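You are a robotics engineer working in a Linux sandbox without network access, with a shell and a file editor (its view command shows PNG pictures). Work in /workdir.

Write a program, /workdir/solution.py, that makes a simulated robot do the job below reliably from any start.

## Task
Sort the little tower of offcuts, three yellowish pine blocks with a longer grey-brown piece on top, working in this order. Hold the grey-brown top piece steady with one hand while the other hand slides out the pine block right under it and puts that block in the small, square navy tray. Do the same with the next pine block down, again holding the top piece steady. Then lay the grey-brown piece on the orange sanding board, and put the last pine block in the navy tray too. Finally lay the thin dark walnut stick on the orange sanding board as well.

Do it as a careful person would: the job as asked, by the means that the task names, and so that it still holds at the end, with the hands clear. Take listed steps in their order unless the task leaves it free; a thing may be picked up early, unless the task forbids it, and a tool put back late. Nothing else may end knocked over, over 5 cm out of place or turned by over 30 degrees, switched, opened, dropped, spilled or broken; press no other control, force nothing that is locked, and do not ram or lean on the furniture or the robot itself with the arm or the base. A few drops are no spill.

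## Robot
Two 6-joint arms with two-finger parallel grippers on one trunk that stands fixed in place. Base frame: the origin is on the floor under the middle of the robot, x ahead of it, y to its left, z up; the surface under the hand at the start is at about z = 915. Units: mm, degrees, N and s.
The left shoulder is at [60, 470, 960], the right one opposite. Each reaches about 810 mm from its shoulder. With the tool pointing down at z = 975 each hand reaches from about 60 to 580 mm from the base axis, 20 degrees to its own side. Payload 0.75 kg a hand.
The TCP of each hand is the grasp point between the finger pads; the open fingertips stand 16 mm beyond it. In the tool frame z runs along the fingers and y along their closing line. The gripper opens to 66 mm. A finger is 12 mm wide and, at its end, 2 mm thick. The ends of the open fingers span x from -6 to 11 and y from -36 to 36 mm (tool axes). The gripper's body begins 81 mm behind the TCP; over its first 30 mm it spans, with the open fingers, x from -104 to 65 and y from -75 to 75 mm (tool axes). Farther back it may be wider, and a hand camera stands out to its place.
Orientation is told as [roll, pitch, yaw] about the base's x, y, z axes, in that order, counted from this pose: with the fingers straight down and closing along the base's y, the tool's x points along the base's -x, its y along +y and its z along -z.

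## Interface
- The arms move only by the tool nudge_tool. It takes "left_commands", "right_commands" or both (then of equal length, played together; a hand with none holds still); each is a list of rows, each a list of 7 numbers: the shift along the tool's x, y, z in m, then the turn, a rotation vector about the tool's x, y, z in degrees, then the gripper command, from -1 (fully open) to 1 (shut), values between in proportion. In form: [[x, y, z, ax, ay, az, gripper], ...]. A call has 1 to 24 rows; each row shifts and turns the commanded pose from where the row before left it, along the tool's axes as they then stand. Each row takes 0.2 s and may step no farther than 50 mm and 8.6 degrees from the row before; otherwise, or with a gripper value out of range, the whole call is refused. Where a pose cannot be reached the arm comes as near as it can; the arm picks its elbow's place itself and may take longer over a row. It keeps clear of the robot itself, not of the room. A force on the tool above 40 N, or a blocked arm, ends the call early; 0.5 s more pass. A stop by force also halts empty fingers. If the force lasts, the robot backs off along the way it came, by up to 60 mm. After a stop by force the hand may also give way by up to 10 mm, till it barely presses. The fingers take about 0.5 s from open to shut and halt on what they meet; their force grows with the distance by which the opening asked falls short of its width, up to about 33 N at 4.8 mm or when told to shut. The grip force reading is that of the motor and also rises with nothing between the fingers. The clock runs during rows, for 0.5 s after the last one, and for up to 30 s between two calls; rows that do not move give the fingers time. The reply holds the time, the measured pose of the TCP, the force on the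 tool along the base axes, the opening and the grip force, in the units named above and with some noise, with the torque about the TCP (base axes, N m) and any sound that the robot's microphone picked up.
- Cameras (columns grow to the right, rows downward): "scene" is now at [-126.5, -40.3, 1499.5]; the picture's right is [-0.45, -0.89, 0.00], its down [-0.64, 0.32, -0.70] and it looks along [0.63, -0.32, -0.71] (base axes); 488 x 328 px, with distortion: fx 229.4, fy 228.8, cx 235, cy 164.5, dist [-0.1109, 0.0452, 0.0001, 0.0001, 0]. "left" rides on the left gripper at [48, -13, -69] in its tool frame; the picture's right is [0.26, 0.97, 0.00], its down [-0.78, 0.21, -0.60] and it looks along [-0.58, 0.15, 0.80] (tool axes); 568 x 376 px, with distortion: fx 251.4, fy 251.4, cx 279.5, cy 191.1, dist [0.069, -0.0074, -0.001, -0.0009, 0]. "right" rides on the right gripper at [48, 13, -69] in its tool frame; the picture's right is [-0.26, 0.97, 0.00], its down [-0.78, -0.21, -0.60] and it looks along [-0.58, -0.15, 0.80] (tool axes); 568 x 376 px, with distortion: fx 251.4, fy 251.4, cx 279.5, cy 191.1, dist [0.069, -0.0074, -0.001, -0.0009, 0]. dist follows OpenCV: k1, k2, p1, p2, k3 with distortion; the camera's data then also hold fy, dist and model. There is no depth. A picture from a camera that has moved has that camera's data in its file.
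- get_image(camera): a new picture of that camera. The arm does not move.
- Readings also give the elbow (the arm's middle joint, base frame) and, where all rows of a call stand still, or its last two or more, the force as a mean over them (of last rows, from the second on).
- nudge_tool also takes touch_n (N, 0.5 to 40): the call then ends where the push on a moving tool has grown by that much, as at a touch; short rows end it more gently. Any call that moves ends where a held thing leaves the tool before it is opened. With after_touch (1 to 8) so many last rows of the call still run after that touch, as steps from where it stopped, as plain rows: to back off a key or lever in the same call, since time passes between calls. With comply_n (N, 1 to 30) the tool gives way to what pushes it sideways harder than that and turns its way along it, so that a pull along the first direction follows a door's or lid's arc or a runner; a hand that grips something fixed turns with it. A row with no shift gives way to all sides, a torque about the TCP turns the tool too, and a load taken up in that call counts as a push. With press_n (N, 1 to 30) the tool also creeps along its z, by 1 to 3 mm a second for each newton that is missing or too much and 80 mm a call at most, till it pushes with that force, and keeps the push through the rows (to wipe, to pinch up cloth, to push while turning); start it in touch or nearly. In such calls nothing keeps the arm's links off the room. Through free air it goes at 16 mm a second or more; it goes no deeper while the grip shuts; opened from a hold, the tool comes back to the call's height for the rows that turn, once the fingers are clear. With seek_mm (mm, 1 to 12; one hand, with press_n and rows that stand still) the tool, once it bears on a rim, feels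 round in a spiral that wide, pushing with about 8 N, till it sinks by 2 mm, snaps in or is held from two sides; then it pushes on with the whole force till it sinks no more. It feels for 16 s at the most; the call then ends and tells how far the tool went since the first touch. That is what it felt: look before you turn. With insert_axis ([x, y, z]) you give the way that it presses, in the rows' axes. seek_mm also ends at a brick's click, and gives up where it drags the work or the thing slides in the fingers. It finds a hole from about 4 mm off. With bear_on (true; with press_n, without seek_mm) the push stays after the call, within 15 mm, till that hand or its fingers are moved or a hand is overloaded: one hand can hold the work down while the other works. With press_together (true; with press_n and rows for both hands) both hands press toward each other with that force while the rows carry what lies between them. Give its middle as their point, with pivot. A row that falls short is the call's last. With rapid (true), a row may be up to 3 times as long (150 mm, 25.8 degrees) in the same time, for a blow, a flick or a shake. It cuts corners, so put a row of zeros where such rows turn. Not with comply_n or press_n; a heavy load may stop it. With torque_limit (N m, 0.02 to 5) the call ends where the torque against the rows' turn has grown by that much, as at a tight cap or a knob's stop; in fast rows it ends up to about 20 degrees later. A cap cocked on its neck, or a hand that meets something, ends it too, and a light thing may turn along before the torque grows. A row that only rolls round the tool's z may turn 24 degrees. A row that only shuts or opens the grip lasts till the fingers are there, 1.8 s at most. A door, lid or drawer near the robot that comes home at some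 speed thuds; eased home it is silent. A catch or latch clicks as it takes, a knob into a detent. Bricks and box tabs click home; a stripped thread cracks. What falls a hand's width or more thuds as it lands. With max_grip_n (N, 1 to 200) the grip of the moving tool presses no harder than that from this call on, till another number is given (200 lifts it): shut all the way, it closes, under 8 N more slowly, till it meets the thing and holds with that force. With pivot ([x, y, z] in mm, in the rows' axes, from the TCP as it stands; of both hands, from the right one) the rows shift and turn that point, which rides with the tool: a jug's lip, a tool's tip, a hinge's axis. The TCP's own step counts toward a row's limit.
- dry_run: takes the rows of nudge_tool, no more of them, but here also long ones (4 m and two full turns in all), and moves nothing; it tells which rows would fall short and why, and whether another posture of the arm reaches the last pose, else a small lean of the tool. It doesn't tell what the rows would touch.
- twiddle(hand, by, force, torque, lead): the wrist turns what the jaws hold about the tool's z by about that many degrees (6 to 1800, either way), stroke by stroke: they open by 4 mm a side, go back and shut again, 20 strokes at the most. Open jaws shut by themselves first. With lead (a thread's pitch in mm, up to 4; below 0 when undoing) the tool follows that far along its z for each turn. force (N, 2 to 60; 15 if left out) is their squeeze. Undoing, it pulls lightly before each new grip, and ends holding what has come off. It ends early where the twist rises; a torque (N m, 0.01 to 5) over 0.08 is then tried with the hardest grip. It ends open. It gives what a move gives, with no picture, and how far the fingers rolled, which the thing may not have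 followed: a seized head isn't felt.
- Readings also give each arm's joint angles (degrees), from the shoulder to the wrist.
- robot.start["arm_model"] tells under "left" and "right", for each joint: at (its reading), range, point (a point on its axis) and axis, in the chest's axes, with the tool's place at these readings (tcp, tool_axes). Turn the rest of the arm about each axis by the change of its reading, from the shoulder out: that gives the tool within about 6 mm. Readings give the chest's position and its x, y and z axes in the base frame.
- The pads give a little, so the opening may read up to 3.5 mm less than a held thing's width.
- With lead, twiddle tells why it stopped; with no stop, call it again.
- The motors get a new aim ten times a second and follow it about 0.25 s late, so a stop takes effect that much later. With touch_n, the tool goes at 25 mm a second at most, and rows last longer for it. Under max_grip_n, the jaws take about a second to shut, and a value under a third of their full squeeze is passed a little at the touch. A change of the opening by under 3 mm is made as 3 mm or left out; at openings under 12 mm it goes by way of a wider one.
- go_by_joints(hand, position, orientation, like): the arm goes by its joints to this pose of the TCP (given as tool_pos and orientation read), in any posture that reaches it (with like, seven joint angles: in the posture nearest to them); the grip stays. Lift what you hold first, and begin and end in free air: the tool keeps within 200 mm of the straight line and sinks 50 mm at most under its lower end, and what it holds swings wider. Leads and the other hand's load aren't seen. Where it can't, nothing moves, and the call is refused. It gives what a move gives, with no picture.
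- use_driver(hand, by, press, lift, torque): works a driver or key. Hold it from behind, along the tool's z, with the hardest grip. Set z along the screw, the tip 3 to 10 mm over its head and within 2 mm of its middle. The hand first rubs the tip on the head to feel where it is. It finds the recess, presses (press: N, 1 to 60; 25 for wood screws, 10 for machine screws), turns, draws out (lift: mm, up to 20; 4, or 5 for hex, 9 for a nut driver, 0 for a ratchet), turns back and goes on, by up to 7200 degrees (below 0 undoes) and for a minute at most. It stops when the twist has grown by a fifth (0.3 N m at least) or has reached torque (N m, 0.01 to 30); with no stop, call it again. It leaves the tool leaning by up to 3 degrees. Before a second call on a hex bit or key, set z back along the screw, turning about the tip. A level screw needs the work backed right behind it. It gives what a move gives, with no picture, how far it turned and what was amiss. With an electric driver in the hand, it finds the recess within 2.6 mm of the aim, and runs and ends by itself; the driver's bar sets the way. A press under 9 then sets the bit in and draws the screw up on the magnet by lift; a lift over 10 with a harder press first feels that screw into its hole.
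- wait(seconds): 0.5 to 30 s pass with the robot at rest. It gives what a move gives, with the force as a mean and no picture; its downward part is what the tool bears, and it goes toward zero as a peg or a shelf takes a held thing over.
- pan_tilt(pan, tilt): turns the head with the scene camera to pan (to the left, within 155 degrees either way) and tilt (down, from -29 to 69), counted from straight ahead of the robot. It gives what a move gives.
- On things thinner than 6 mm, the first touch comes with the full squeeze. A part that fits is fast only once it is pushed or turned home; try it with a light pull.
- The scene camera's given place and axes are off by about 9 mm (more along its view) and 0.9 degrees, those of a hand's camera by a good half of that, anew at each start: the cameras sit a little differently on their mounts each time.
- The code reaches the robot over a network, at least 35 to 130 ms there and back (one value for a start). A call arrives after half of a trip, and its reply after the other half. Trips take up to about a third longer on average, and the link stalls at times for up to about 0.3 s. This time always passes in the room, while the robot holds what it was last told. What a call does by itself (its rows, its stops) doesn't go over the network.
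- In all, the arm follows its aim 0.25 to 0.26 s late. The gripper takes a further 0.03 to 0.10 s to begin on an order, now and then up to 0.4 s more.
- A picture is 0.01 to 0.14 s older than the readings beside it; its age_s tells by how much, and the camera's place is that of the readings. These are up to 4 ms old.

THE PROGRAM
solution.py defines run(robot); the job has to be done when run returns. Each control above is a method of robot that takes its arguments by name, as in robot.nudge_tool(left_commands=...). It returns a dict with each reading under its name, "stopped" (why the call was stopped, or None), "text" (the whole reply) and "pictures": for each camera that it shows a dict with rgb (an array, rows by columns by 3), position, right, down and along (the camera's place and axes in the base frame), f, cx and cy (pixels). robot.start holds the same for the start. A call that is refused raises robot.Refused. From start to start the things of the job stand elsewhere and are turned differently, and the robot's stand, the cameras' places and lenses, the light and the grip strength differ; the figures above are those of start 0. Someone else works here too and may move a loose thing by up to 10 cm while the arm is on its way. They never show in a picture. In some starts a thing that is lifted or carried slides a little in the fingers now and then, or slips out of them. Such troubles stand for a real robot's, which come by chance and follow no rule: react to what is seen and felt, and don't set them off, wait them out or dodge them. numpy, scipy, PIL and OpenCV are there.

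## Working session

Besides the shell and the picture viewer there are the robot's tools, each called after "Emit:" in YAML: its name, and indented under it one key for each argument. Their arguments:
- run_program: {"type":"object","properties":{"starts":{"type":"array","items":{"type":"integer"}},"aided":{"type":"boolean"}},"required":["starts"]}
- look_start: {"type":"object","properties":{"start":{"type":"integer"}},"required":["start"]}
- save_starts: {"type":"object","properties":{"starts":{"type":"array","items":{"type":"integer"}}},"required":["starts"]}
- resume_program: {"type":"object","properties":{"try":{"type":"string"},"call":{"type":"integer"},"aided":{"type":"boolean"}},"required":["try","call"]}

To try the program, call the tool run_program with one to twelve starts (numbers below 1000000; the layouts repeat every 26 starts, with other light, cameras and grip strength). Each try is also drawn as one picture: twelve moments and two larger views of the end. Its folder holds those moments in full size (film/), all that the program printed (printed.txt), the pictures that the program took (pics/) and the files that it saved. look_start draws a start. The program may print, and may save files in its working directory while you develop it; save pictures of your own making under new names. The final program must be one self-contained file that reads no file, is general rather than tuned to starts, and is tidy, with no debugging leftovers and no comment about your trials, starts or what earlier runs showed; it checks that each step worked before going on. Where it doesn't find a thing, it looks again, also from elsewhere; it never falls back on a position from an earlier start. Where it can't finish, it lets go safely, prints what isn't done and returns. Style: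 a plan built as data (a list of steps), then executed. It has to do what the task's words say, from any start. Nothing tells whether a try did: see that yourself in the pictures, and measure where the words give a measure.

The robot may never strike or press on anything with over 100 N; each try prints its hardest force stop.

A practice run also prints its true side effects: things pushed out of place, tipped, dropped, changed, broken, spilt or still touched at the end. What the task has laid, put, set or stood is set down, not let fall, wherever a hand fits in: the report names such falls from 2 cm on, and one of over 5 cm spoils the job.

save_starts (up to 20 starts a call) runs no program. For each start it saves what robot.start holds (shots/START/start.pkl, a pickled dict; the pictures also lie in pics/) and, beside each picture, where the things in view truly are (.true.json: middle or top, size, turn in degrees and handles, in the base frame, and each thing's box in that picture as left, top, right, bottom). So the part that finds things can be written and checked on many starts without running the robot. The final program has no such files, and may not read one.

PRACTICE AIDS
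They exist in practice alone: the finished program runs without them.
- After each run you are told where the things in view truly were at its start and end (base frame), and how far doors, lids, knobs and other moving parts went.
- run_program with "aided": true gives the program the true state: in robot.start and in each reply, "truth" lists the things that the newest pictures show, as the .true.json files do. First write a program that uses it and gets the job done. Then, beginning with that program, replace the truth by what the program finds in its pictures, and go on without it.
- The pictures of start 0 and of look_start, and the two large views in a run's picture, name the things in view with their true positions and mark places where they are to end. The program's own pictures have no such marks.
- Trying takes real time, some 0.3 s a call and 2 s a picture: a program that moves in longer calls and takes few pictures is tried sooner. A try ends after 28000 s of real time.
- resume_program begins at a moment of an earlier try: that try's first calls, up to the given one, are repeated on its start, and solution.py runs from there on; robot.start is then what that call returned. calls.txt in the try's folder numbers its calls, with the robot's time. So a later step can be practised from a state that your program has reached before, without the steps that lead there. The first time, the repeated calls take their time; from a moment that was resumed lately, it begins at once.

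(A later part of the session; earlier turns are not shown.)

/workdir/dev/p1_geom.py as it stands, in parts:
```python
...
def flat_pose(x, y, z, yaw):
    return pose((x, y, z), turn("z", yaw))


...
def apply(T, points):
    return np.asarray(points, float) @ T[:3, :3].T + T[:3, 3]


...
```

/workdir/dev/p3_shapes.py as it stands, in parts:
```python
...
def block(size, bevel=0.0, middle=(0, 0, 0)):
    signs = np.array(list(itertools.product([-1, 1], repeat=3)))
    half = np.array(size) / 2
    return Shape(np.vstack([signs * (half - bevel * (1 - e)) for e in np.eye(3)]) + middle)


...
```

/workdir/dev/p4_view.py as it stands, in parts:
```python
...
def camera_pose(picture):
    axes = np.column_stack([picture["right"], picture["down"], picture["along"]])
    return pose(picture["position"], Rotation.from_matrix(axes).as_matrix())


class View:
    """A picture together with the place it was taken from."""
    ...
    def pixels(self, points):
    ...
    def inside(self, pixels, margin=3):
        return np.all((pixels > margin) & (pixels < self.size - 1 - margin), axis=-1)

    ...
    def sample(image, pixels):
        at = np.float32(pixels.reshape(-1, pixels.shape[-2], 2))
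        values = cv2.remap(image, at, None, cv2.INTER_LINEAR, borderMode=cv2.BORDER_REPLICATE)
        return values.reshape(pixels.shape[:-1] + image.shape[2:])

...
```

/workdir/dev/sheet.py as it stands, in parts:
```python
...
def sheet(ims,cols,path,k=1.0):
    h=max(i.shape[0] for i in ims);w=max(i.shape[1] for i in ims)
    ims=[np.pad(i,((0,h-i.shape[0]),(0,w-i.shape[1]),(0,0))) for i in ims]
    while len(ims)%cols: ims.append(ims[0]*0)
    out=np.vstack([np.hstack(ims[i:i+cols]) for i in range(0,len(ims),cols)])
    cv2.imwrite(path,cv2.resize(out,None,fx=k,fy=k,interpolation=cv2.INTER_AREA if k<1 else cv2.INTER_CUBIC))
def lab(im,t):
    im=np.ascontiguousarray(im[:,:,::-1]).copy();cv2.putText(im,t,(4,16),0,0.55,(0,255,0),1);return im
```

```bash
cd /workdir; cat dev/p3_shapes.py dev/p4_view.py dev/ld.py dev/sheet.py; cat /tmp/a.py
```

```text
# -------------------------------------------------------------------- shapes


class Shape:
    """A convex solid, given by points on it."""

    def __init__(self, points):
        hull = ConvexHull(points)
        self.points = hull.points[hull.vertices]
        self.planes = np.unique(np.round(hull.equations, 5), axis=0)

    def clearance(self, points):
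        """About how far outside the points lie; negative inside."""
        return (points @ self.planes[:, :3].T + self.planes[:, 3]).max(axis=-1)

    def hides(self, eye, points, grow=0.0):
        """Whether the solid stands between the eye and each point."""
        start = self.planes[:, :3] @ eye + self.planes[:, 3] - grow
        slope = (points - eye) @ self.planes[:, :3].T
        cut = -start / np.where(np.abs(slope) < 1e-9, 1e-9, slope)
        enter = np.where(slope < 0, cut, 0).max(axis=1)
        return enter < np.where(slope >= 0, cut, 1).min(axis=1)


def block(size, bevel=0.0, middle=(0, 0, 0)):
    signs = np.array(list(itertools.product([-1, 1], repeat=3)))
    half = np.array(size) / 2
    return Shape(np.vstack([signs * (half - bevel * (1 - e)) for e in np.eye(3)]) + middle)


def rounded_ring(length, width, radius, z):
    angles = np.radians(np.arange(0, 91, 30))
    corner = [length / 2 - radius, width / 2 - radius] + radius * np.c_[np.cos(angles), np.sin(angles)]
    return np.array([[sx * x, sy * y, z] for sx in (-1, 1) for sy in (-1, 1) for x, y in corner])


class Thing:
    """A thing on the bench; its long side lies along the x of its pose."""

    def __init__(self, name, colour, size, bevel=0.8, shape=None):
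        self.name, self.colour, self.size = name, colour, np.array(size, float)
        self.shape = shape or block(size, bevel)
        self.pose = None

    @property
    def place(self):
        return self.pose[:3, 3]


TRAY_SHAPE = Shape(np.vstack([rounded_ring(108, 98, 10, -27.5), rounded_ring(130, 120, 13, 24),
                              rounded_ring(130, 120, 13, 27.5)]))

# A finger in the tool's frame, with y counted outward from half the opening.
TIP_LOW, TIP_HIGH, TIP_OUTER = np.array([[8.3, 0, 16], [-1.4, 0, 16], [7.9, 2.3, 16]])
ROOT_HIGH, ROOT_OUTER, KNEE = np.array([[-26, 7.2, -42], [18.9, 28.7, -42], [18.6, 6.5, -38]])
FINGER_BLADE = np.array([TIP_LOW, TIP_HIGH, TIP_OUTER, [-1.4, 2.3, 16], ROOT_HIGH, ROOT_OUTER, KNEE,
                         [-26, 28.7, -42]])
FINGER_ROOT = np.array([[x, y, z] for y in (6.5, 31) for x, z in
                        [(18.6, -38), (27, -47), (27, -58), (17, -81), (-26, -81), (-32, -60), (-26, -42)]])


def on_finger(points, side, opening):
    return (np.asarray(points) + [0, opening / 2, 0]) * [1, side, 1]


def finger_shapes(opening):
    return [Shape(on_finger(part, side, opening))
            for side in (-1, 1) for part in (FINGER_BLADE, FINGER_ROOT)]


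# -------------------------------------------------------------------- vision


def moved(points, change, pivot):
    """The points under each of several changes (shift, then turn about the pivot)."""
    R = from_rotvec(change[:, 3:])
    return (points - pivot) @ R.transpose(0, 2, 1) + pivot + change[:, None, :3]


def as_pose(change, pivot):
    R = from_rotvec(change[3:])
    return pose(pivot + change[:3] - R @ pivot, R)


def camera_pose(picture):
    axes = np.column_stack([picture["right"], picture["down"], picture["along"]])
    return pose(picture["position"], Rotation.from_matrix(axes).as_matrix())


class View:
    """A picture together with the place it was taken from."""

    def __init__(self, picture, eye, pivot, blockers=()):
        self.picture, self.eye, self.pivot, self.blockers = picture, eye, pivot, list(blockers)
        self.focal = np.array([picture["f"], picture.get("fy", picture["f"])])
        self.centre = np.array([picture["cx"], picture["cy"]])
        self.dist = np.array(picture.get("dist", np.zeros(5)), float)
        self.rgb = cv2.GaussianBlur(picture["rgb"].astype(np.float32), (0, 0), 0.7)
        self.size = np.array(self.rgb.shape[1::-1])
        root = np.sqrt(self.rgb + 4)
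        self.shade = root @ np.float32([[0.4, 1.0, 0.5], [0.45, -1.0, 0.5], [0.15, 0.0, -1.0]])

    def pixels(self, points):
        local = (points - self.eye[:3, 3]) @ self.eye[:3, :3]
        flat = np.clip(local[..., :2] / np.maximum(local[..., 2:], 1), -1.8, 1.8)
        x, y = flat[..., 0], flat[..., 1]
        k1, k2, p1, p2, k3 = self.dist
        r2 = x * x + y * y
        radial = 1 + r2 * (k1 + r2 * (k2 + r2 * k3))
        bent = np.stack([x * radial + 2 * p1 * x * y + p2 * (r2 + 2 * x * x),
                         y * radial + p1 * (r2 + 2 * y * y) + 2 * p2 * x * y], axis=-1)
        return bent * self.focal + self.centre

    def on_level(self, pixels, z):
        """Where the rays through the pixels meet the height z; NaN if they do not."""
        flat = cv2.undistortPoints((np.reshape(pixels, (-1, 1, 2)) - self.centre) / self.focal,
                                   np.eye(3), self.dist)[:, 0]
        rays = np.c_[flat, np.ones(len(flat))] @ self.eye[:3, :3].T
        reach = (z - self.eye[2, 3]) / np.where(rays[:, 2] < -0.05, rays[:, 2], np.nan)
        return self.eye[:3, 3] + rays * reach[:, None]

    def inside(self, pixels, margin=3):
        return np.all((pixels > margin) & (pixels < self.size - 1 - margin), axis=-1)

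    @staticmethod
    def sample(image, pixels):
        at = np.float32(pixels.reshape(-1, pixels.shape[-2], 2))
        values = cv2.remap(image, at, None, cv2.INTER_LINEAR, borderMode=cv2.BORDER_REPLICATE)
        return values.reshape(pixels.shape[:-1] + image.shape[2:])

    def hidden(self, points, solids, grow):
        out = np.zeros(len(points), bool)
        for shape, T in solids:
            back = inverse(T)
            out |= shape.hides(apply(back, self.eye[:3, 3]), apply(back, points), grow)
        return out

    def along(self, start, end, spacing):
        """Points on a line in space, evenly spread in the picture, and its normals there."""
        depth = (np.array([start, end]) - self.eye[:3, 3]) @ self.eye[:3, 2]
        length = np.linalg.norm(np.diff(self.pixels(np.array([start, end])), axis=0))
        count = int(min(length, 500) / spacing + 0.3)
        t = (np.arange(count) + 0.5) / max(count, 1)
        t = t * depth[0] / (t * depth[0] + (1 - t) * depth[1])
        points = start + t[:, None] * (end - start)
        step = self.pixels(points + 0.002 * (end - start)) - self.pixels(points)
        return points, step[:, ::-1] * [1, -1] / (np.linalg.norm(step, axis=1, keepdims=True) + 1e-9)

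    def outline(self, thing, others, spacing):
        """The points of a thing's outline that the picture shows, with outward normals."""
        corners = apply(thing.pose, thing.shape.points)
        local = apply(inverse(self.eye), corners)
        if local[:, 2].min() < 8:
            return np.zeros((0, 3)), np.zeros((0, 2))
        order = cv2.convexHull(np.float32(1000 * local[:, :2] / local[:, 2:]), returnPoints=False)[:, 0]
        parts = [self.along(corners[a], corners[b], spacing) for a, b in zip(order, np.roll(order, -1))]
        points, normals = map(np.vstack, zip(*parts))
        seen = self.inside(self.pixels(points)) & ~self.hidden(points, self.blockers, 1.2)
        seen &= ~self.hidden(points, [(o.shape, o.pose) for o in others if o is not thing], 0.0)
        return points[seen], normals[seen]

    def edges(self, pixels, normals, span):
        """How far along each normal the nearest strong edge lies, and how strong it is."""
        t = np.arange(-span - 1.5, span + 1.6, 0.5)
        line = pixels[:, None] + t[:, None] * normals[:, None]
        across = normals[:, None, ::-1] * [1, -1]
        profile = sum(self.sample(self.shade, line + k * across) for k in (-1.2, 0, 1.2)) / 3
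        strength = np.linalg.norm(profile[:, 4:] - profile[:, :-4], axis=-1)
        t = t[2:-2]
        peak = (strength[:, 1:-1] >= strength[:, :-2]) & (strength[:, 1:-1] >= strength[:, 2:])
        merit = np.tanh(strength[:, 1:-1] / 1.5) * peak * np.exp(-0.5 * (t[1:-1] / span) ** 2)
        best = merit.argmax(axis=1) + 1
        before, at, after = (strength[np.arange(len(best)), best + k] for k in (-1, 0, 1))
        offset = t[best] + 0.25 * np.clip((after - before) / (2 * at - before - after + 1e-6), -1, 1)
        return offset, at * (merit.max(axis=1) > 0)


def snap(view, project, normals, change, spread, spans):
    """Refines `change` until the points that `project` gives lie on edges.

    Returns it, with a figure from 0 to 1 for each point: how well it sits on an edge.
    """
    free = np.flatnonzero(spread)
    steps = np.vstack([np.zeros(len(change)), 0.05 * np.eye(len(change))[free]])
    for span in spans:
        pixels = project(change + steps)
        offset, strength = view.edges(pixels[0], normals, span)
        J = ((pixels[1:] - pixels[0]) * normals).sum(axis=-1).T / 0.05
        trust = np.clip(strength - 0.25, 0, 1.0)
        step = np.zeros(len(free))
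        for scale in (span / 2, span / 3, span / 4):
            weight = 0.5 * trust / (1 + ((offset - J @ step) / scale) ** 2) / max(1, span / 2) ** 2
            step = np.linalg.solve(J.T @ (weight[:, None] * J) + np.diag(spread[free] ** -2.0),
                                   J.T @ (weight * offset) - change[free] / spread[free] ** 2)
        change = change.copy()
        change[free] += step
    return change, np.clip(strength / 0.5 - 0.4, 0, 1) * np.exp(-0.5 * ((offset - J @ step) / 1.1) ** 2)

import sys,pickle,glob,os
sys.path.insert(0,'/workdir/dev')
from sheet import *
for f in sorted(glob.glob('/workdir/dev/p[0-9]*_*.py')): exec(compile(open(f).read(),f,'exec'))
np.set_printoptions(precision=1,suppress=True,linewidth=200)
def zoom(view,pts,good=None,k=3,box=None,text='',gamma=0.7):
    im=(255*(view.picture['rgb']/255.)**gamma).astype('uint8')
    if box is None:
        c=(pts.min(0)+pts.max(0))/2;box=(int(np.clip(c[0]-100,0,view.size[0]-200)),int(np.clip(c[1]-75,0,view.size[1]-150)),200,150)
    x0,y0,w,h=box
    im=cv2.resize(im[y0:y0+h,x0:x0+w],None,fx=k,fy=k,interpolation=cv2.INTER_CUBIC)
    for i,p in enumerate(pts):
        c=(0,255,0) if good is None or good[i]>0.4 else (255,0,0)
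        cv2.circle(im,(int((p[0]-x0+.5)*k),int((p[1]-y0+.5)*k)),1,c,-1)
    return lab(im,text)
import pickle,cv2,numpy as np,sys
def sheet(ims,cols,path,k=1.0):
    h=max(i.shape[0] for i in ims);w=max(i.shape[1] for i in ims)
    ims=[np.pad(i,((0,h-i.shape[0]),(0,w-i.shape[1]),(0,0))) for i in ims]
    while len(ims)%cols: ims.append(ims[0]*0)
    out=np.vstack([np.hstack(ims[i:i+cols]) for i in range(0,len(ims),cols)])
    cv2.imwrite(path,cv2.resize(out,None,fx=k,fy=k,interpolation=cv2.INTER_AREA if k<1 else cv2.INTER_CUBIC))
def lab(im,t):
    im=np.ascontiguousarray(im[:,:,::-1]).copy();cv2.putText(im,t,(4,16),0,0.55,(0,255,0),1);return im
exec(open('/workdir/dev/ld.py').read())
def finger_lines(view,opening):
    P=[];N=[];I=[]
    for side in(-1,1):
        for k,(a,b,part) in enumerate([(TIP_LOW,TIP_HIGH,1),(TIP_HIGH,ROOT_HIGH,.45),(TIP_OUTER,ROOT_OUTER,.45)]):
            a,b=on_finger([a,a+(b-a)*part],side,opening)
            p,n=view.along(a,b,3);p,n=p[1:-1],n[1:-1]
            c=view.pixels(on_finger([4,4,0],side,opening));n=n*np.sign(((view.pixels(p)-c)*n).sum(1))[:,None]
            P.append(p);N.append(n);I+= [k+3*(side>0)]*len(p)
    return np.vstack(P),np.vstack(N),np.array(I)
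ims=[];out=[]
for s in range(40):
  d=pickle.load(open(f'shots/{s}/start.pkl','rb'))
  for side in('left','right'):
    read=pose(d[side+'_tool_pos'],Rotation.from_euler('xyz',d[side+'_orientation'],degrees=True).as_matrix()@np.diag([-1,1,-1.]))
    pic=d['pictures'][side];mount=inverse(read)@camera_pose(pic)
    v=View(pic,mount,np.zeros(3));P,N,I=finger_lines(v,d[side+'_width'])
    proj=lambda c:v.pixels(moved(P,c,mount[:3,3]))
    C=np.c_[np.array(list(itertools.product(np.arange(-10,10.1,1),np.arange(-10,10.1,1),(-6,-2,2,6)))),np.zeros((21*21*4,3))]
    px=proj(C);g=v.shade[...,0].copy()
    sc=np.tanh((v.sample(g,px+2.5*N)-v.sample(g,px-2.5*N))/3).mean(1)
    c,good=snap(v,proj,N,C[sc.argmax()],np.array([5,5,5,.4,.4,.4]),(5,3,2,2))
    off,st=v.edges(proj(c[None])[0],N,2)
    tip=moved(np.array([[3.5,0,16]]),c[None],mount[:3,3])[0,0]-[3.5,0,16]
    out.append((side,good.mean(),tip,c[3:],[np.median(off[I==k]) for k in range(6)],mount))
    if s<3: ims.append(zoom(v,proj(c[None])[0],good,k=1.5,box=(100,80,380,200)))
for side in('left','right'):
    o=[x for x in out if x[0]==side and x[1]>.8]
    np.set_printoptions(precision=2)
    print(side,len(o),'tip',np.mean([x[2] for x in o],0),np.std([x[2] for x in o],0),'rot',np.mean([x[3] for x in o],0),np.std([x[3] for x in o],0),'res',np.mean([x[4] for x in o],0),np.std([x[4] for x in o],0))
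    print(np.round(np.mean([x[5] for x in out if x[0]==side],0),4).tolist(),np.std([x[5][:3,3] for x in out if x[0]==side],0))
print(np.round([x[1] for x in out],1))
sheet(ims,3,'v/a.png')
```

```bash
cd /workdir; cat dev/base0.py dev/e3.py dev/e6.py; ls runs/006_start0 runs/006_start0/*| head -60; cat shots/0/pics/*scene*.true.json | head -120; nproc; free -g
```

```text
import numpy as np, cv2, pickle, math
from scipy.spatial.transform import Rotation as Rot
R0=np.diag([-1.,1.,-1.])
def rot_of(o): return Rot.from_euler('xyz',o,degrees=True).as_matrix()@R0
def tool(az,tilt,roll=0):
    a,t=np.radians(az),np.radians(tilt)
    z=np.array([np.cos(a)*np.cos(t),np.sin(a)*np.cos(t),-np.sin(t)])
    y=np.array([-np.sin(a),np.cos(a),0.])
    R=np.column_stack([np.cross(y,z),y,z])
    return R@Rot.from_euler('z',roll,degrees=True).as_matrix()
class Arm:
    def __init__(s,robot,side):
        s.r=robot; s.side=side; s.last=robot.start
        s.cp,s.cR=s.meas(); s.g=-1
    def meas(s):
        return np.array(s.last[s.side+'_tool_pos']),rot_of(s.last[s.side+'_orientation'])
    def rows(s,p,R,step=30,ang=6,hold=0):
        p=np.array(p,float)
        rv=Rot.from_matrix(s.cR.T@R).as_rotvec()
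        n=int(max(1,np.ceil(np.linalg.norm(p-s.cp)/step),np.ceil(np.degrees(np.linalg.norm(rv))/ang)))
        out=[];Rk=s.cR
        for k in range(n):
            d=Rk.T@((p-s.cp)/n)/1000
            out.append([*map(float,d),*map(float,np.degrees(rv)/n),float(s.g)])
            Rk=Rk@Rot.from_rotvec(rv/n).as_matrix()
        s.cp,s.cR=p,R
        return out+[[0,0,0,0,0,0,float(s.g)]]*hold
    def go(s,p,R=None,step=30,hold=0,**kw):
        R=s.cR if R is None else R
        rows=s.rows(p,R,step=step,hold=hold)
        for i in range(0,len(rows),24):
            s.last=s.r.nudge_tool(**{s.side+'_commands':rows[i:i+24]},**kw)
        m,M=s.meas()
        print(s.side,'t',s.last['time'],'cmd',np.round(s.cp,1),'err',np.round(m-s.cp,1),'rot',np.round(Rot.from_matrix(M@s.cR.T).as_rotvec(degrees=True),1),'F',s.last[s.side+'_contact_force'],'w',s.last[s.side+'_width'],s.last['stopped'],list(s.last.get('pictures',{})))
        return s.last
import pickle
np.set_printoptions(precision=1,suppress=True,linewidth=200)
def run(robot):
    L=Arm(robot,'left');R=Arm(robot,'right')
    data=[]
    def shot(name,a):
        r=robot.get_image(camera=a.side if a else 'scene'); c=a.side if a else 'scene'
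        data.append(dict(name=name,cam=c,pic=r['pictures'][c],read=a.read.copy() if a else None,width=a.width if a else None,truth=r.get('truth')))
        return r
    def go(a,T,how='line',**kw):
        why=getattr(a,how)(T,**kw)
        print(a.side,how,T[:3,3],'err',a.read[:3,3]-T[:3,3],rotvec(a.read[:3,:3]@T[:3,:3].T),a.force,why)
    go(L,pose([230,400,1180],tool_axes(-20,90)),'swing'); go(R,pose([200,-450,1180],tool_axes(10,90)),'swing')
    robot.pan_tilt(pan=-8,tilt=45)
    r=shot('survey',None)
    th={t['name']:t for t in r['truth'] if 'centre' in t}
    x,y,_=th['grey offcut']['centre']
    go(R,pose([x,y-130,1060],tool_axes(90,70)),'swing'); shot('r0',R)
    for k,(dy,z) in enumerate([(-90,1020),(-60,1000),(-45,985)]):
        T=pose([x,y+dy,z],tool_axes(90,55)); go(R,T); go(R,T);go(R,T); shot(f'r{k+1}',R)
    go(L,pose([x,y+160,1050],tool_axes(-90,55)),'swing'); shot('l0',L)
    for k,(dy,z,d) in enumerate([(120,1000,40),(95,975,33),(75,966,30)]):
        T=pose([x,y+dy,z],tool_axes(-90,d)); go(L,T); go(L,T);go(L,T); shot(f'l{k+1}',L)
    shot('scene2',None)
    go(L,pose([x,y+160,1050],tool_axes(-90,55)))
    go(R,pose([x,y-130,1060],tool_axes(90,70)))
    s=th['short walnut trim']; h=wrap(s['yaw']-30,180)+30
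    go(R,pose([*s['centre'][:2],1020],tool_axes(h,75)),'swing'); shot('stick0',R)
    go(R,pose([*s['centre'][:2],965],tool_axes(h,75)),'settle'); shot('stick1',R)
    go(R,pose([*s['centre'][:2],1040],tool_axes(h,75)))
    b=np.array(th['orange sanding board']['centre']); v=b-R.shoulder; h=np.degrees(np.arctan2(v[1],v[0])); v=v/np.linalg.norm(v)
    go(R,pose([*(b-v*100)[:2],1040],tool_axes(h,70)),'swing'); shot('board0',R)
    go(L,pose([x+70,y+170,1050],tool_axes(-45,65)),'swing'); shot('tray0',L)
    pickle.dump(data,open('data.pkl','wb'))
np.set_printoptions(precision=2,suppress=True,linewidth=200,floatmode='fixed',sign=' ')
def run(robot):
    f=open('log.txt','w')
    for side,m in(('left',1),('right',-1)):
        a=Arm(robot,side)
        print(side,robot.start[side+'_tool_pos'],robot.start[side+'_orientation'],file=f)
        r=robot.go_by_joints(hand=side,position=[230,400*m,1180],orientation=[0,0,0]); a.take(r)
        print('  gbj',r[side+'_tool_pos'],r[side+'_orientation'],r['time'],r[side+'_contact_force'],file=f)
        a.aim=pose([230,400*m,1180],tool_axes(0,90))
        for c,h,d in(([250,330,1100],-30,85),([370,200,1030],-90,26),([400,150,1030],-60,65),([500,110,1040],-40,60),([570,60,1040],-40,50)):
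            q0=a.joints(pose(np.array(c)*[1,m,1],tool_axes(h*m,d))); qs=a.joints(a.aim)
            a.send([a.forward(qs+(q0-qs)*t) for t in np.linspace(0,1,20)[1:]])
            D=np.array([1,1.6,-1.6,1.5,1.5,1.5]);E={1:[],-1:[]};u0=0
            for u in(1,-1,1.2,-1.2,.9,-.9):
                a.send([a.forward(q0+(u0+(u-u0)*t)*D) for t in(.3,.6,.8,.95,1)],1);u0=u
                E[int(np.sign(u))].append(q0+u*D-a.joints(a.read))
            p,n=np.mean(E[1][1:],0),np.mean(E[-1],0);T=a.forward(q0)
            print('  out %3.0f'%np.linalg.norm((T[:3, 3] - T[:3, 2] * HAND / 2 - a.shoulder)[:2]),'mid',(p+n)/2,'half',abs(p-n)/2,file=f)
        a.swing(pose([230,400*m,1180],tool_axes(0,90)))
    f.close()
runs/006_start0/calls.txt
runs/006_start0/data.pkl
runs/006_start0/film.png
runs/006_start0/printed.txt
runs/006_start0/solution.py

runs/006_start0:
calls.txt
data.pkl
film
film.png
pics
printed.txt
solution.py

runs/006_start0/film:
00_0s.png
01_6s.png
02_6s.png
03_13s.png
04_18s.png
05_26s.png
06_37s.png
07_37s.png
08_42s.png
09_47s.png
10_55s.png
11_58s.png

runs/006_start0/pics:
000_left.json
000_left.png
000_right.json
000_right.png
000_scene.json
000_scene.png
005_scene.json
005_scene.png
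007_right.json
007_right.png
012_right.json
012_right.png
017_right.json
017_right.png
021_right.json
021_right.png
024_left.json
024_left.png
028_left.json
028_left.png
033_left.json
033_left.png
038_left.json
038_left.png
039_scene.json
039_scene.png
044_right.json
044_right.png
050_right.json
050_right.png
{"time_s": 0.0, "things": [{"name": "grey offcut", "centre": [370.0, -50.0, 966.0], "size": [130.0, 40.0, 12.0], "yaw": -90.0, "tilt": 0, "foot_top_z": [960.0, 972.0], "box": [137, 174, 183, 201]}, {"name": "pine offcut", "centre": [370.0, -50.0, 951.0], "size": [100.0, 30.0, 18.0], "yaw": -90.0, "tilt": 0, "foot_top_z": [942.0, 960.0], "box": [146, 186, 179, 201]}, {"name": "pine offcut", "centre": [370.0, -50.0, 934.0], "size": [85.0, 30.0, 15.0], "yaw": -90.0, "tilt": 0, "foot_top_z": [927.0, 942.0], "box": [149, 190, 178, 203]}, {"name": "orange sanding board", "centre": [550.0, -256.0, 924.0], "size": [160.0, 215.0, 18.0], "yaw": -119.0, "tilt": 0, "foot_top_z": [915.0, 933.0], "box": [178, 124, 228, 165]}, {"name": "pine offcut", "centre": [370.0, -50.0, 921.0], "size": [85.0, 30.0, 12.0], "yaw": -90.0, "tilt": 0, "foot_top_z": [915.0, 927.0], "box": [151, 193, 178, 205]}, {"name": "short walnut trim", "centre": [282.0, -185.0, 920.0], "size": [110.0, 12.0, 10.0], "yaw": 79.0, "tilt": 0, "foot_top_z": [915.0, 925.0], "box": [197, 196, 233, 208]}, {"name": "drill chuck", "centre": [422.0, 542.0, 1100.0], "moves": "turns", "axis": [-0.88, -0.47, 0.0], "pivot": [422.0, 542.0, 1100.0], "now": 0.0, "shut_open": [0.0, 360.0]}, {"name": "trim router", "centre": [350.0, 676.0, 1071.0], "size": [112.0, 93.0, 211.0], "yaw": -78.0, "tilt": 180, "foot_top_z": [965.0, 1176.0]}, {"name": "router switch", "centre": [297.0, 682.0, 1023.0], "handles": [[295.0, 681.0, 1023.0]],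 "moves": "slides", "axis": [0.21, -0.98, 0.0], "now": 0.0, "shut_open": [0.0, 12.0]}, {"name": "cordless drill", "centre": [501.0, 584.0, 1048.0], "size": [140.0, 68.0, 166.0], "yaw": 28.0, "tilt": 180, "foot_top_z": [965.0, 1131.0]}, {"name": "pack two release button", "centre": [463.0, 564.0, 948.0], "handles": [[456.0, 560.0, 948.0]], "moves": "slides", "axis": [0.88, 0.47, 0.0], "now": -0.0, "shut_open": [0.0, 4.0]}, {"name": "battery pack", "centre": [350.0, 676.0, 940.0], "size": [112.0, 74.0, 50.0], "yaw": -78.0, "tilt": 180, "foot_top_z": [915.0, 965.0]}, {"name": "thin side template", "centre": [410.0, 292.0, 919.0], "size": [330.0, 260.0, 9.0], "yaw": -94.0, "tilt": 0, "foot_top_z": [915.0, 924.0], "box": [-23, 179, 107, 292]}, {"name": "battery pack", "centre": [510.0, 589.0, 940.0], "size": [112.0, 74.0, 50.0], "yaw": 28.0, "tilt": 180, "foot_top_z": [915.0, 965.0]}, {"name": "brad nailer", "centre": [659.0, 490.0, 1072.0], "size": [174.0, 78.0, 213.0], "yaw": 115.0, "tilt": 180, "foot_top_z": [965.0, 1179.0], "box": [-19, 156, -8, 183]}, {"name": "nailer trigger", "centre": [660.0, 488.0, 1081.0], "handles": [[663.0, 481.0, 1081.0]], "moves": "slides", "axis": [-0.42, 0.91, 0.0], "now": -0.0, "shut_open": [0.0, 7.0]}]}2
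               total        used        free      shared  buff/cache   available
Mem:               3           0           3           0           0           3
Swap:              0           0           0
```

View /workdir/start0/pics/000_scene.png

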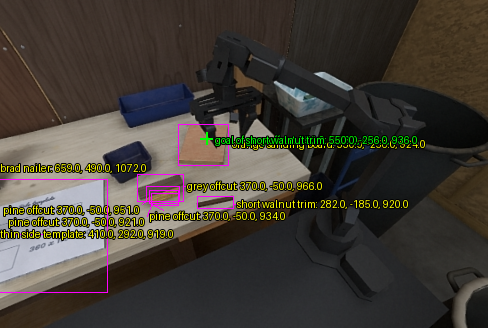

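```bash
cd /workdir; cat > /tmp/b.py <<'E'
exec(open('/workdir/dev/ld.py').read())
d=pickle.load(open('runs/006_start0/data.pkl','rb'))
sheet([lab(x['pic']['rgb'],x['name']) for x in d],4,'v/a.png',0.8)
print([ (x['name'],x['width']) for x in d]); print(d[1]['pic'].keys()); print(d[0]['truth'])
E
python /tmp/b.py
```

```text
[('survey', None), ('r0', 66.1), ('r1', 66.1), ('r2', 66.1), ('r3', 66.1), ('l0', 66.1), ('l1', 66.1), ('l2', 66.1), ('l3', 66.1), ('scene2', None), ('stick0', 66.1), ('stick1', 66.1), ('board0', 66.1), ('tray0', 66.1)]
dict_keys(['position', 'right', 'down', 'along', 'f', 'cx', 'cy', 'fy', 'dist', 'model', 'age_s', 'rgb'])
[{'name': 'grey offcut', 'centre': [370.0, -50.0, 966.0], 'size': [130.0, 40.0, 12.0], 'yaw': -90.0, 'tilt': 0, 'foot_top_z': [960.0, 972.0]}, {'name': 'pine offcut', 'centre': [370.0, -50.0, 951.0], 'size': [100.0, 30.0, 18.0], 'yaw': -90.0, 'tilt': 0, 'foot_top_z': [942.0, 960.0]}, {'name': 'pine offcut', 'centre': [370.0, -50.0, 934.0], 'size': [85.0, 30.0, 15.0], 'yaw': -90.0, 'tilt': 0, 'foot_top_z': [927.0, 942.0]}, {'name': 'orange sanding board', 'centre': [550.0, -256.0, 924.0], 'size': [160.0, 215.0, 18.0], 'yaw': -119.0, 'tilt': 0, 'foot_top_z': [915.0, 933.0]}, {'name': 'pine offcut', 'centre': [370.0, -50.0, 921.0], 'size': [85.0, 30.0, 12.0], 'yaw': -90.0, 'tilt': 0, 'foot_top_z': [915.0, 927.0]}, {'name': 'short walnut trim', 'centre': [282.0, -185.0, 920.0], 'size': [110.0, 12.0, 10.0], 'yaw': 79.0, 'tilt': 0, 'foot_top_z': [915.0, 925.0]}, {'name': 'drill chuck', 'centre': [422.0, 542.0, 1100.0], 'moves': 'turns', 'axis': [-0.88, -0.47, 0.0], 'pivot': [422.0, 542.0, 1100.0], 'now': 0.0, 'shut_open': [0.0, 360.0]}, {'name': 'router switch', 'centre': [297.0, 682.0, 1023.0], 'handles': [[295.0, 681.0, 1023.0]], 'moves':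 'slides', 'axis': [0.21, -0.98, 0.0], 'now': 0.0, 'shut_open': [0.0, 12.0]}, {'name': 'drill trigger', 'centre': [483.0, 574.0, 1055.0], 'handles': [[476.0, 571.0, 1055.0]], 'moves': 'slides', 'axis': [0.88, 0.47, 0.0], 'now': -0.0, 'shut_open': [0.0, 8.0]}, {'name': 'thin side template', 'centre': [410.0, 292.0, 919.0], 'size': [330.0, 260.0, 9.0], 'yaw': -94.0, 'tilt': 0, 'foot_top_z': [915.0, 924.0]}, {'name': 'trim router', 'centre': [350.0, 676.0, 1071.0], 'size': [112.0, 93.0, 211.0], 'yaw': -78.0, 'tilt': 180, 'foot_top_z': [965.0, 1176.0]}, {'name': 'cordless drill', 'centre': [501.0, 584.0, 1048.0], 'size': [140.0, 68.0, 166.0], 'yaw': 28.0, 'tilt': 180, 'foot_top_z': [965.0, 1131.0]}, {'name': 'pack two release button', 'centre': [463.0, 564.0, 948.0], 'handles': [[456.0, 560.0, 948.0]], 'moves': 'slides', 'axis': [0.88, 0.47, 0.0], 'now': -0.0, 'shut_open': [0.0, 4.0]}, {'name': 'battery pack', 'centre': [350.0, 676.0, 940.0], 'size': [112.0, 74.0, 50.0], 'yaw': -78.0, 'tilt': 180, 'foot_top_z': [915.0, 965.0]}, {'name': 'battery pack', 'centre': [510.0, 589.0, 940.0], 'size': [112.0, 74.0, 50.0], 'yaw': 28.0, 'tilt': 180, 'foot_top_z': [915.0, 965.0]}, {'name': 'brad nailer', 'centre': [659.0, 490.0, 1072.0], 'size': [174.0, 78.0, 213.0], 'yaw': 115.0, 'tilt': 180, 'foot_top_z': [965.0, 1179.0]}]
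```

View /workdir/v/a.png

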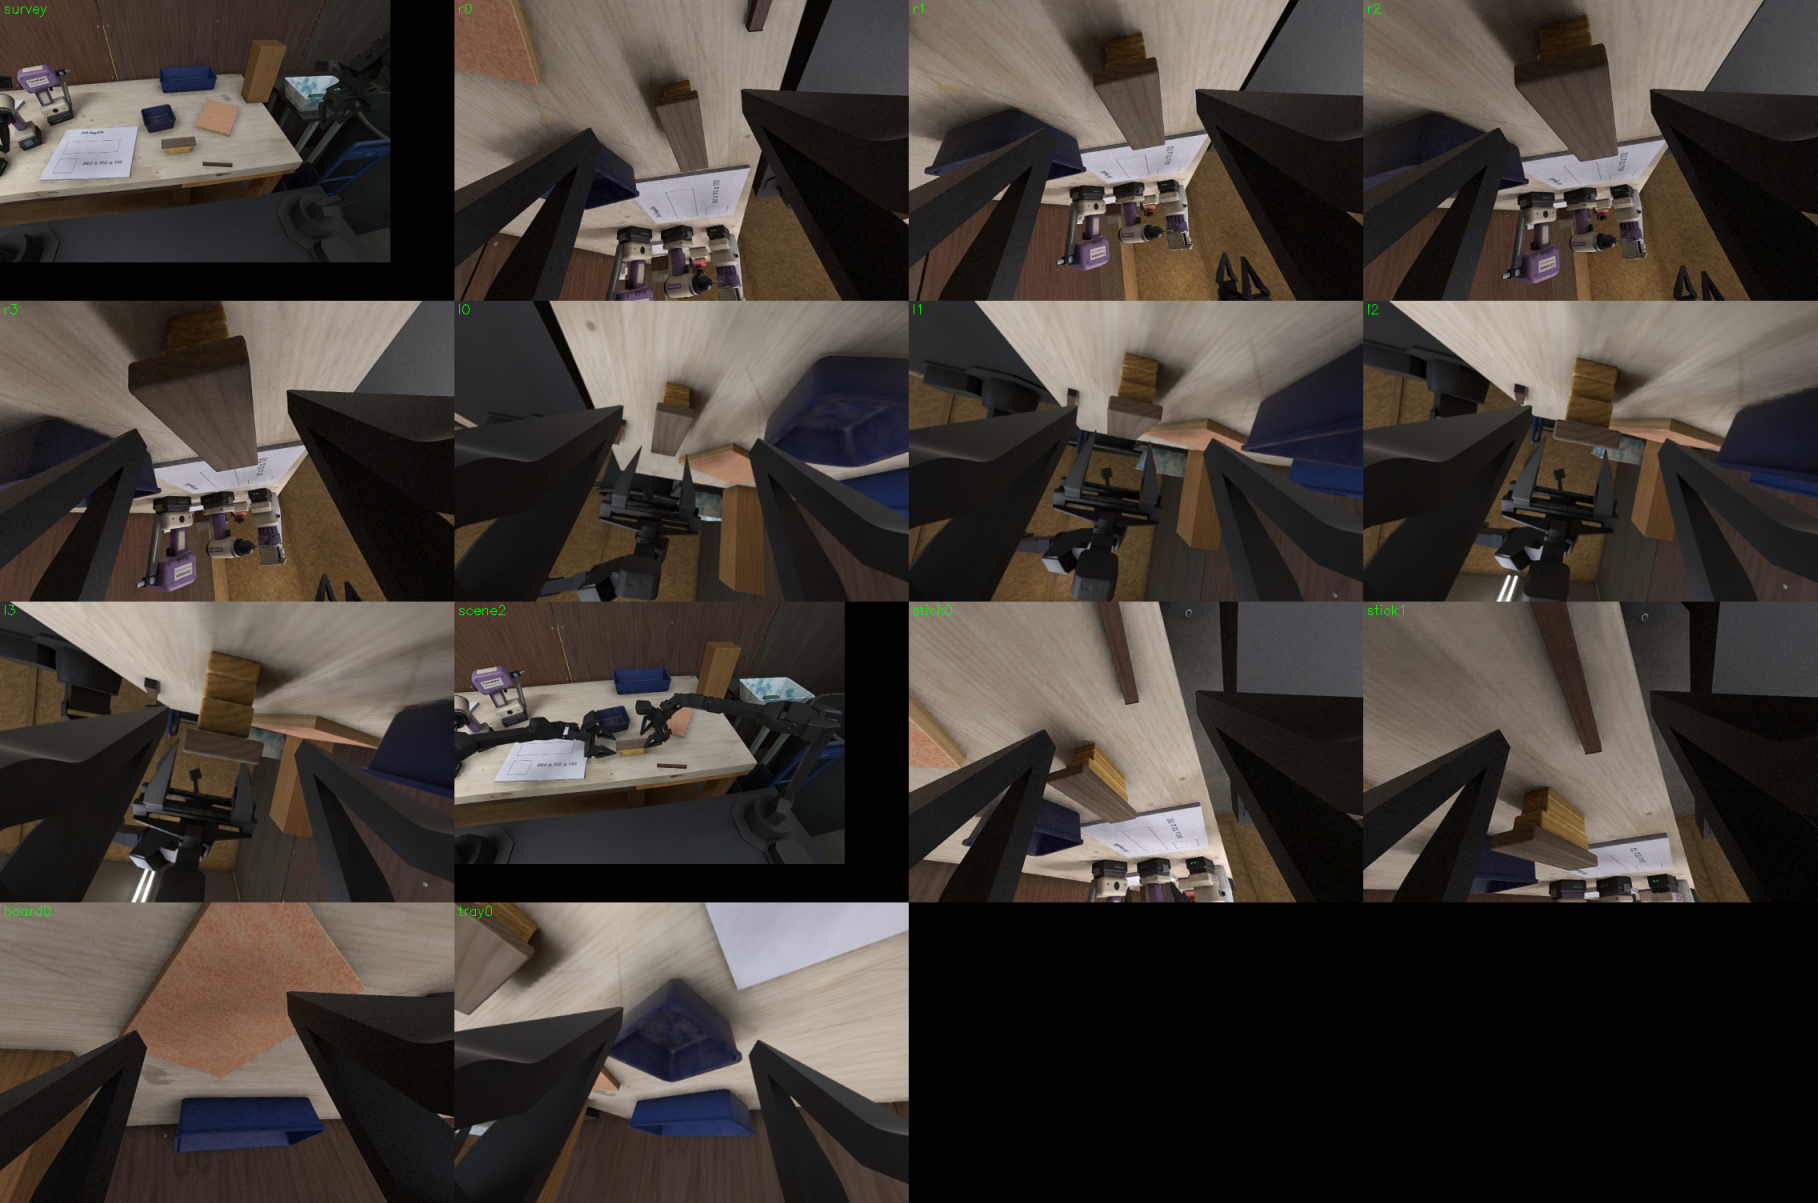

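```bash
cd /workdir; cat > /tmp/c.py <<'E'
exec(open('/workdir/dev/ld.py').read())
import json
S={}
B=[]
for s in range(40):
  d=pickle.load(open(f'shots/{s}/start.pkl','rb'))
  for cam in('scene','right','left'):
    pic=d['pictures'][cam]; tr=json.load(open(glob.glob(f'shots/{s}/pics/*{cam}*.true.json')[0]))['things']
    v=View(pic,camera_pose(pic),np.zeros(3))
    g=np.mgrid[300:700:10,-380:120:10].reshape(2,-1).T; px=v.pixels(np.c_[g,np.full(len(g),915.)]); px=px[v.inside(px)]
    if len(px)<100: continue
    c=v.sample(v.rgb,px[None])[0]; l=c.sum(1); bench=np.median(c[(l>np.percentile(l,65))&(l<np.percentile(l,90))],0)
    B.append((cam,*bench))
    f=np.log((v.rgb+3)/(bench+3)); f=np.stack([f[...,1],f[...,0]-f[...,1],f[...,1]-f[...,2]],-1).astype('float32')
    S.setdefault((cam,'bench'),[]).append(np.median(v.sample(f,px[None])[0],0))
    for t in tr:
        if 'box' not in t or 'centre' not in t or 'size' not in t: continue
        T=flat_pose(*t['centre'],t['yaw']); sh=block(t['size']); p=v.pixels(apply(T,sh.points)); b=np.array(t['box'])
        if b[0]<0 or b[1]<0 or b[2]>v.size[0] or b[3]>v.size[1]: continue
        off=(b[:2]+b[2:])/2-(p.min(0)+p.max(0))/2
        L,W,H=t['size']
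        if t['name']=='pine offcut':
            if cam!='scene' or H!=15: continue
            q=np.array([[u,-15 if t['yaw']<0 else 15,0] for u in np.linspace(-30,30,15)])
        else: q=np.array([[u*L,w*W,H/2] for u in np.linspace(-.35,.35,9) for w in(-.1,0,.1)])
        val=v.sample(f,(v.pixels(apply(T,q))+off)[None])[0]
        S.setdefault((cam,t['name']),[]).append(np.median(val,0))
np.set_printoptions(precision=2,sign=' ',floatmode='fixed')
for k,x in sorted(S.items()):
    if any(n in k[1] for n in('bench','offcut','board','trim','tray','templ')): print(k,len(x),np.percentile(x,15,0),np.median(x,0),np.percentile(x,85,0))
for cam in('scene','right'):
    x=np.array([b[1:] for b in B if b[0]==cam]);print(cam,x.min(0),x.max(0),np.log(x[:,0]/x[:,1]).std(),np.log(x[:,1]/x[:,2]).std())
ims=[lab(pickle.load(open(f'shots/{s}/start.pkl','rb'))['pictures']['scene']['rgb'][60:260,40:340],str(s)) for s in range(3,27)]
sheet(ims,6,'v/a.png')
E
python /tmp/c.py
```

```text
('left', 'bench') 11 [-1.21 -0.04 -0.05] [-0.67 -0.02 -0.02] [-0.56 -0.01 -0.02]
('left', 'grey offcut') 11 [-0.77  0.06  0.03] [-0.69  0.07  0.05] [-0.64  0.08  0.05]
('left', 'orange sanding board') 7 [-1.87 -0.02 -0.08] [-1.62  0.00 -0.03] [-1.33  0.02 -0.02]
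('left', 'small navy tray') 11 [-1.43 -0.15 -0.56] [-1.35 -0.13 -0.52] [-1.22 -0.11 -0.49]
('left', 'thin side template') 3 [-1.77 -0.06 -0.09] [-1.77 -0.04 -0.06] [-1.63 -0.02 -0.05]
('right', 'bench') 40 [-0.20  0.00  0.00] [-0.16  0.01  0.01] [-0.11  0.01  0.01]
('right', 'grey offcut') 18 [-1.03  0.01  0.00] [-0.69  0.07  0.04] [-0.65  0.08  0.05]
('right', 'orange sanding board') 40 [-0.22  0.21  0.13] [-0.19  0.22  0.14] [-0.16  0.23  0.14]
('right', 'short walnut trim') 38 [-1.13  0.21  0.08] [-1.05  0.23  0.11] [-0.95  0.25  0.14]
('right', 'small navy tray') 1 [-1.95  0.00 -0.07] [-1.95  0.00 -0.07] [-1.95  0.00 -0.07]
('scene', 'bench') 40 [-0.16  0.00  0.00] [-0.12  0.01  0.01] [-0.09  0.01  0.01]
('scene', 'grey offcut') 40 [-0.79  0.09  0.06] [-0.70  0.09  0.07] [-0.67  0.10  0.07]
('scene', 'orange sanding board') 40 [-0.33  0.17  0.11] [-0.21  0.21  0.14] [-0.17  0.22  0.15]
('scene', 'pine offcut') 40 [-0.38  0.08  0.16] [-0.35  0.10  0.19] [-0.29  0.12  0.27]
('scene', 'short walnut trim') 40 [-1.12  0.18  0.09] [-1.05  0.21  0.12] [-0.99  0.23  0.13]
('scene', 'small navy tray') 11 [-1.43 -0.09 -0.48] [-1.38 -0.08 -0.41] [-1.30 -0.06 -0.29]
('scene', 'thin side template') 26 [ 0.10 -0.07 -0.15] [ 0.15 -0.06 -0.14] [ 0.19 -0.06 -0.13]
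scene [ 143.96  135.57  118.40] [ 253.26  247.51  234.18] 0.02917017 0.024801895
right [ 118.55  107.13   98.64] [ 187.10  171.89  155.15] 0.03974263 0.031510834
```

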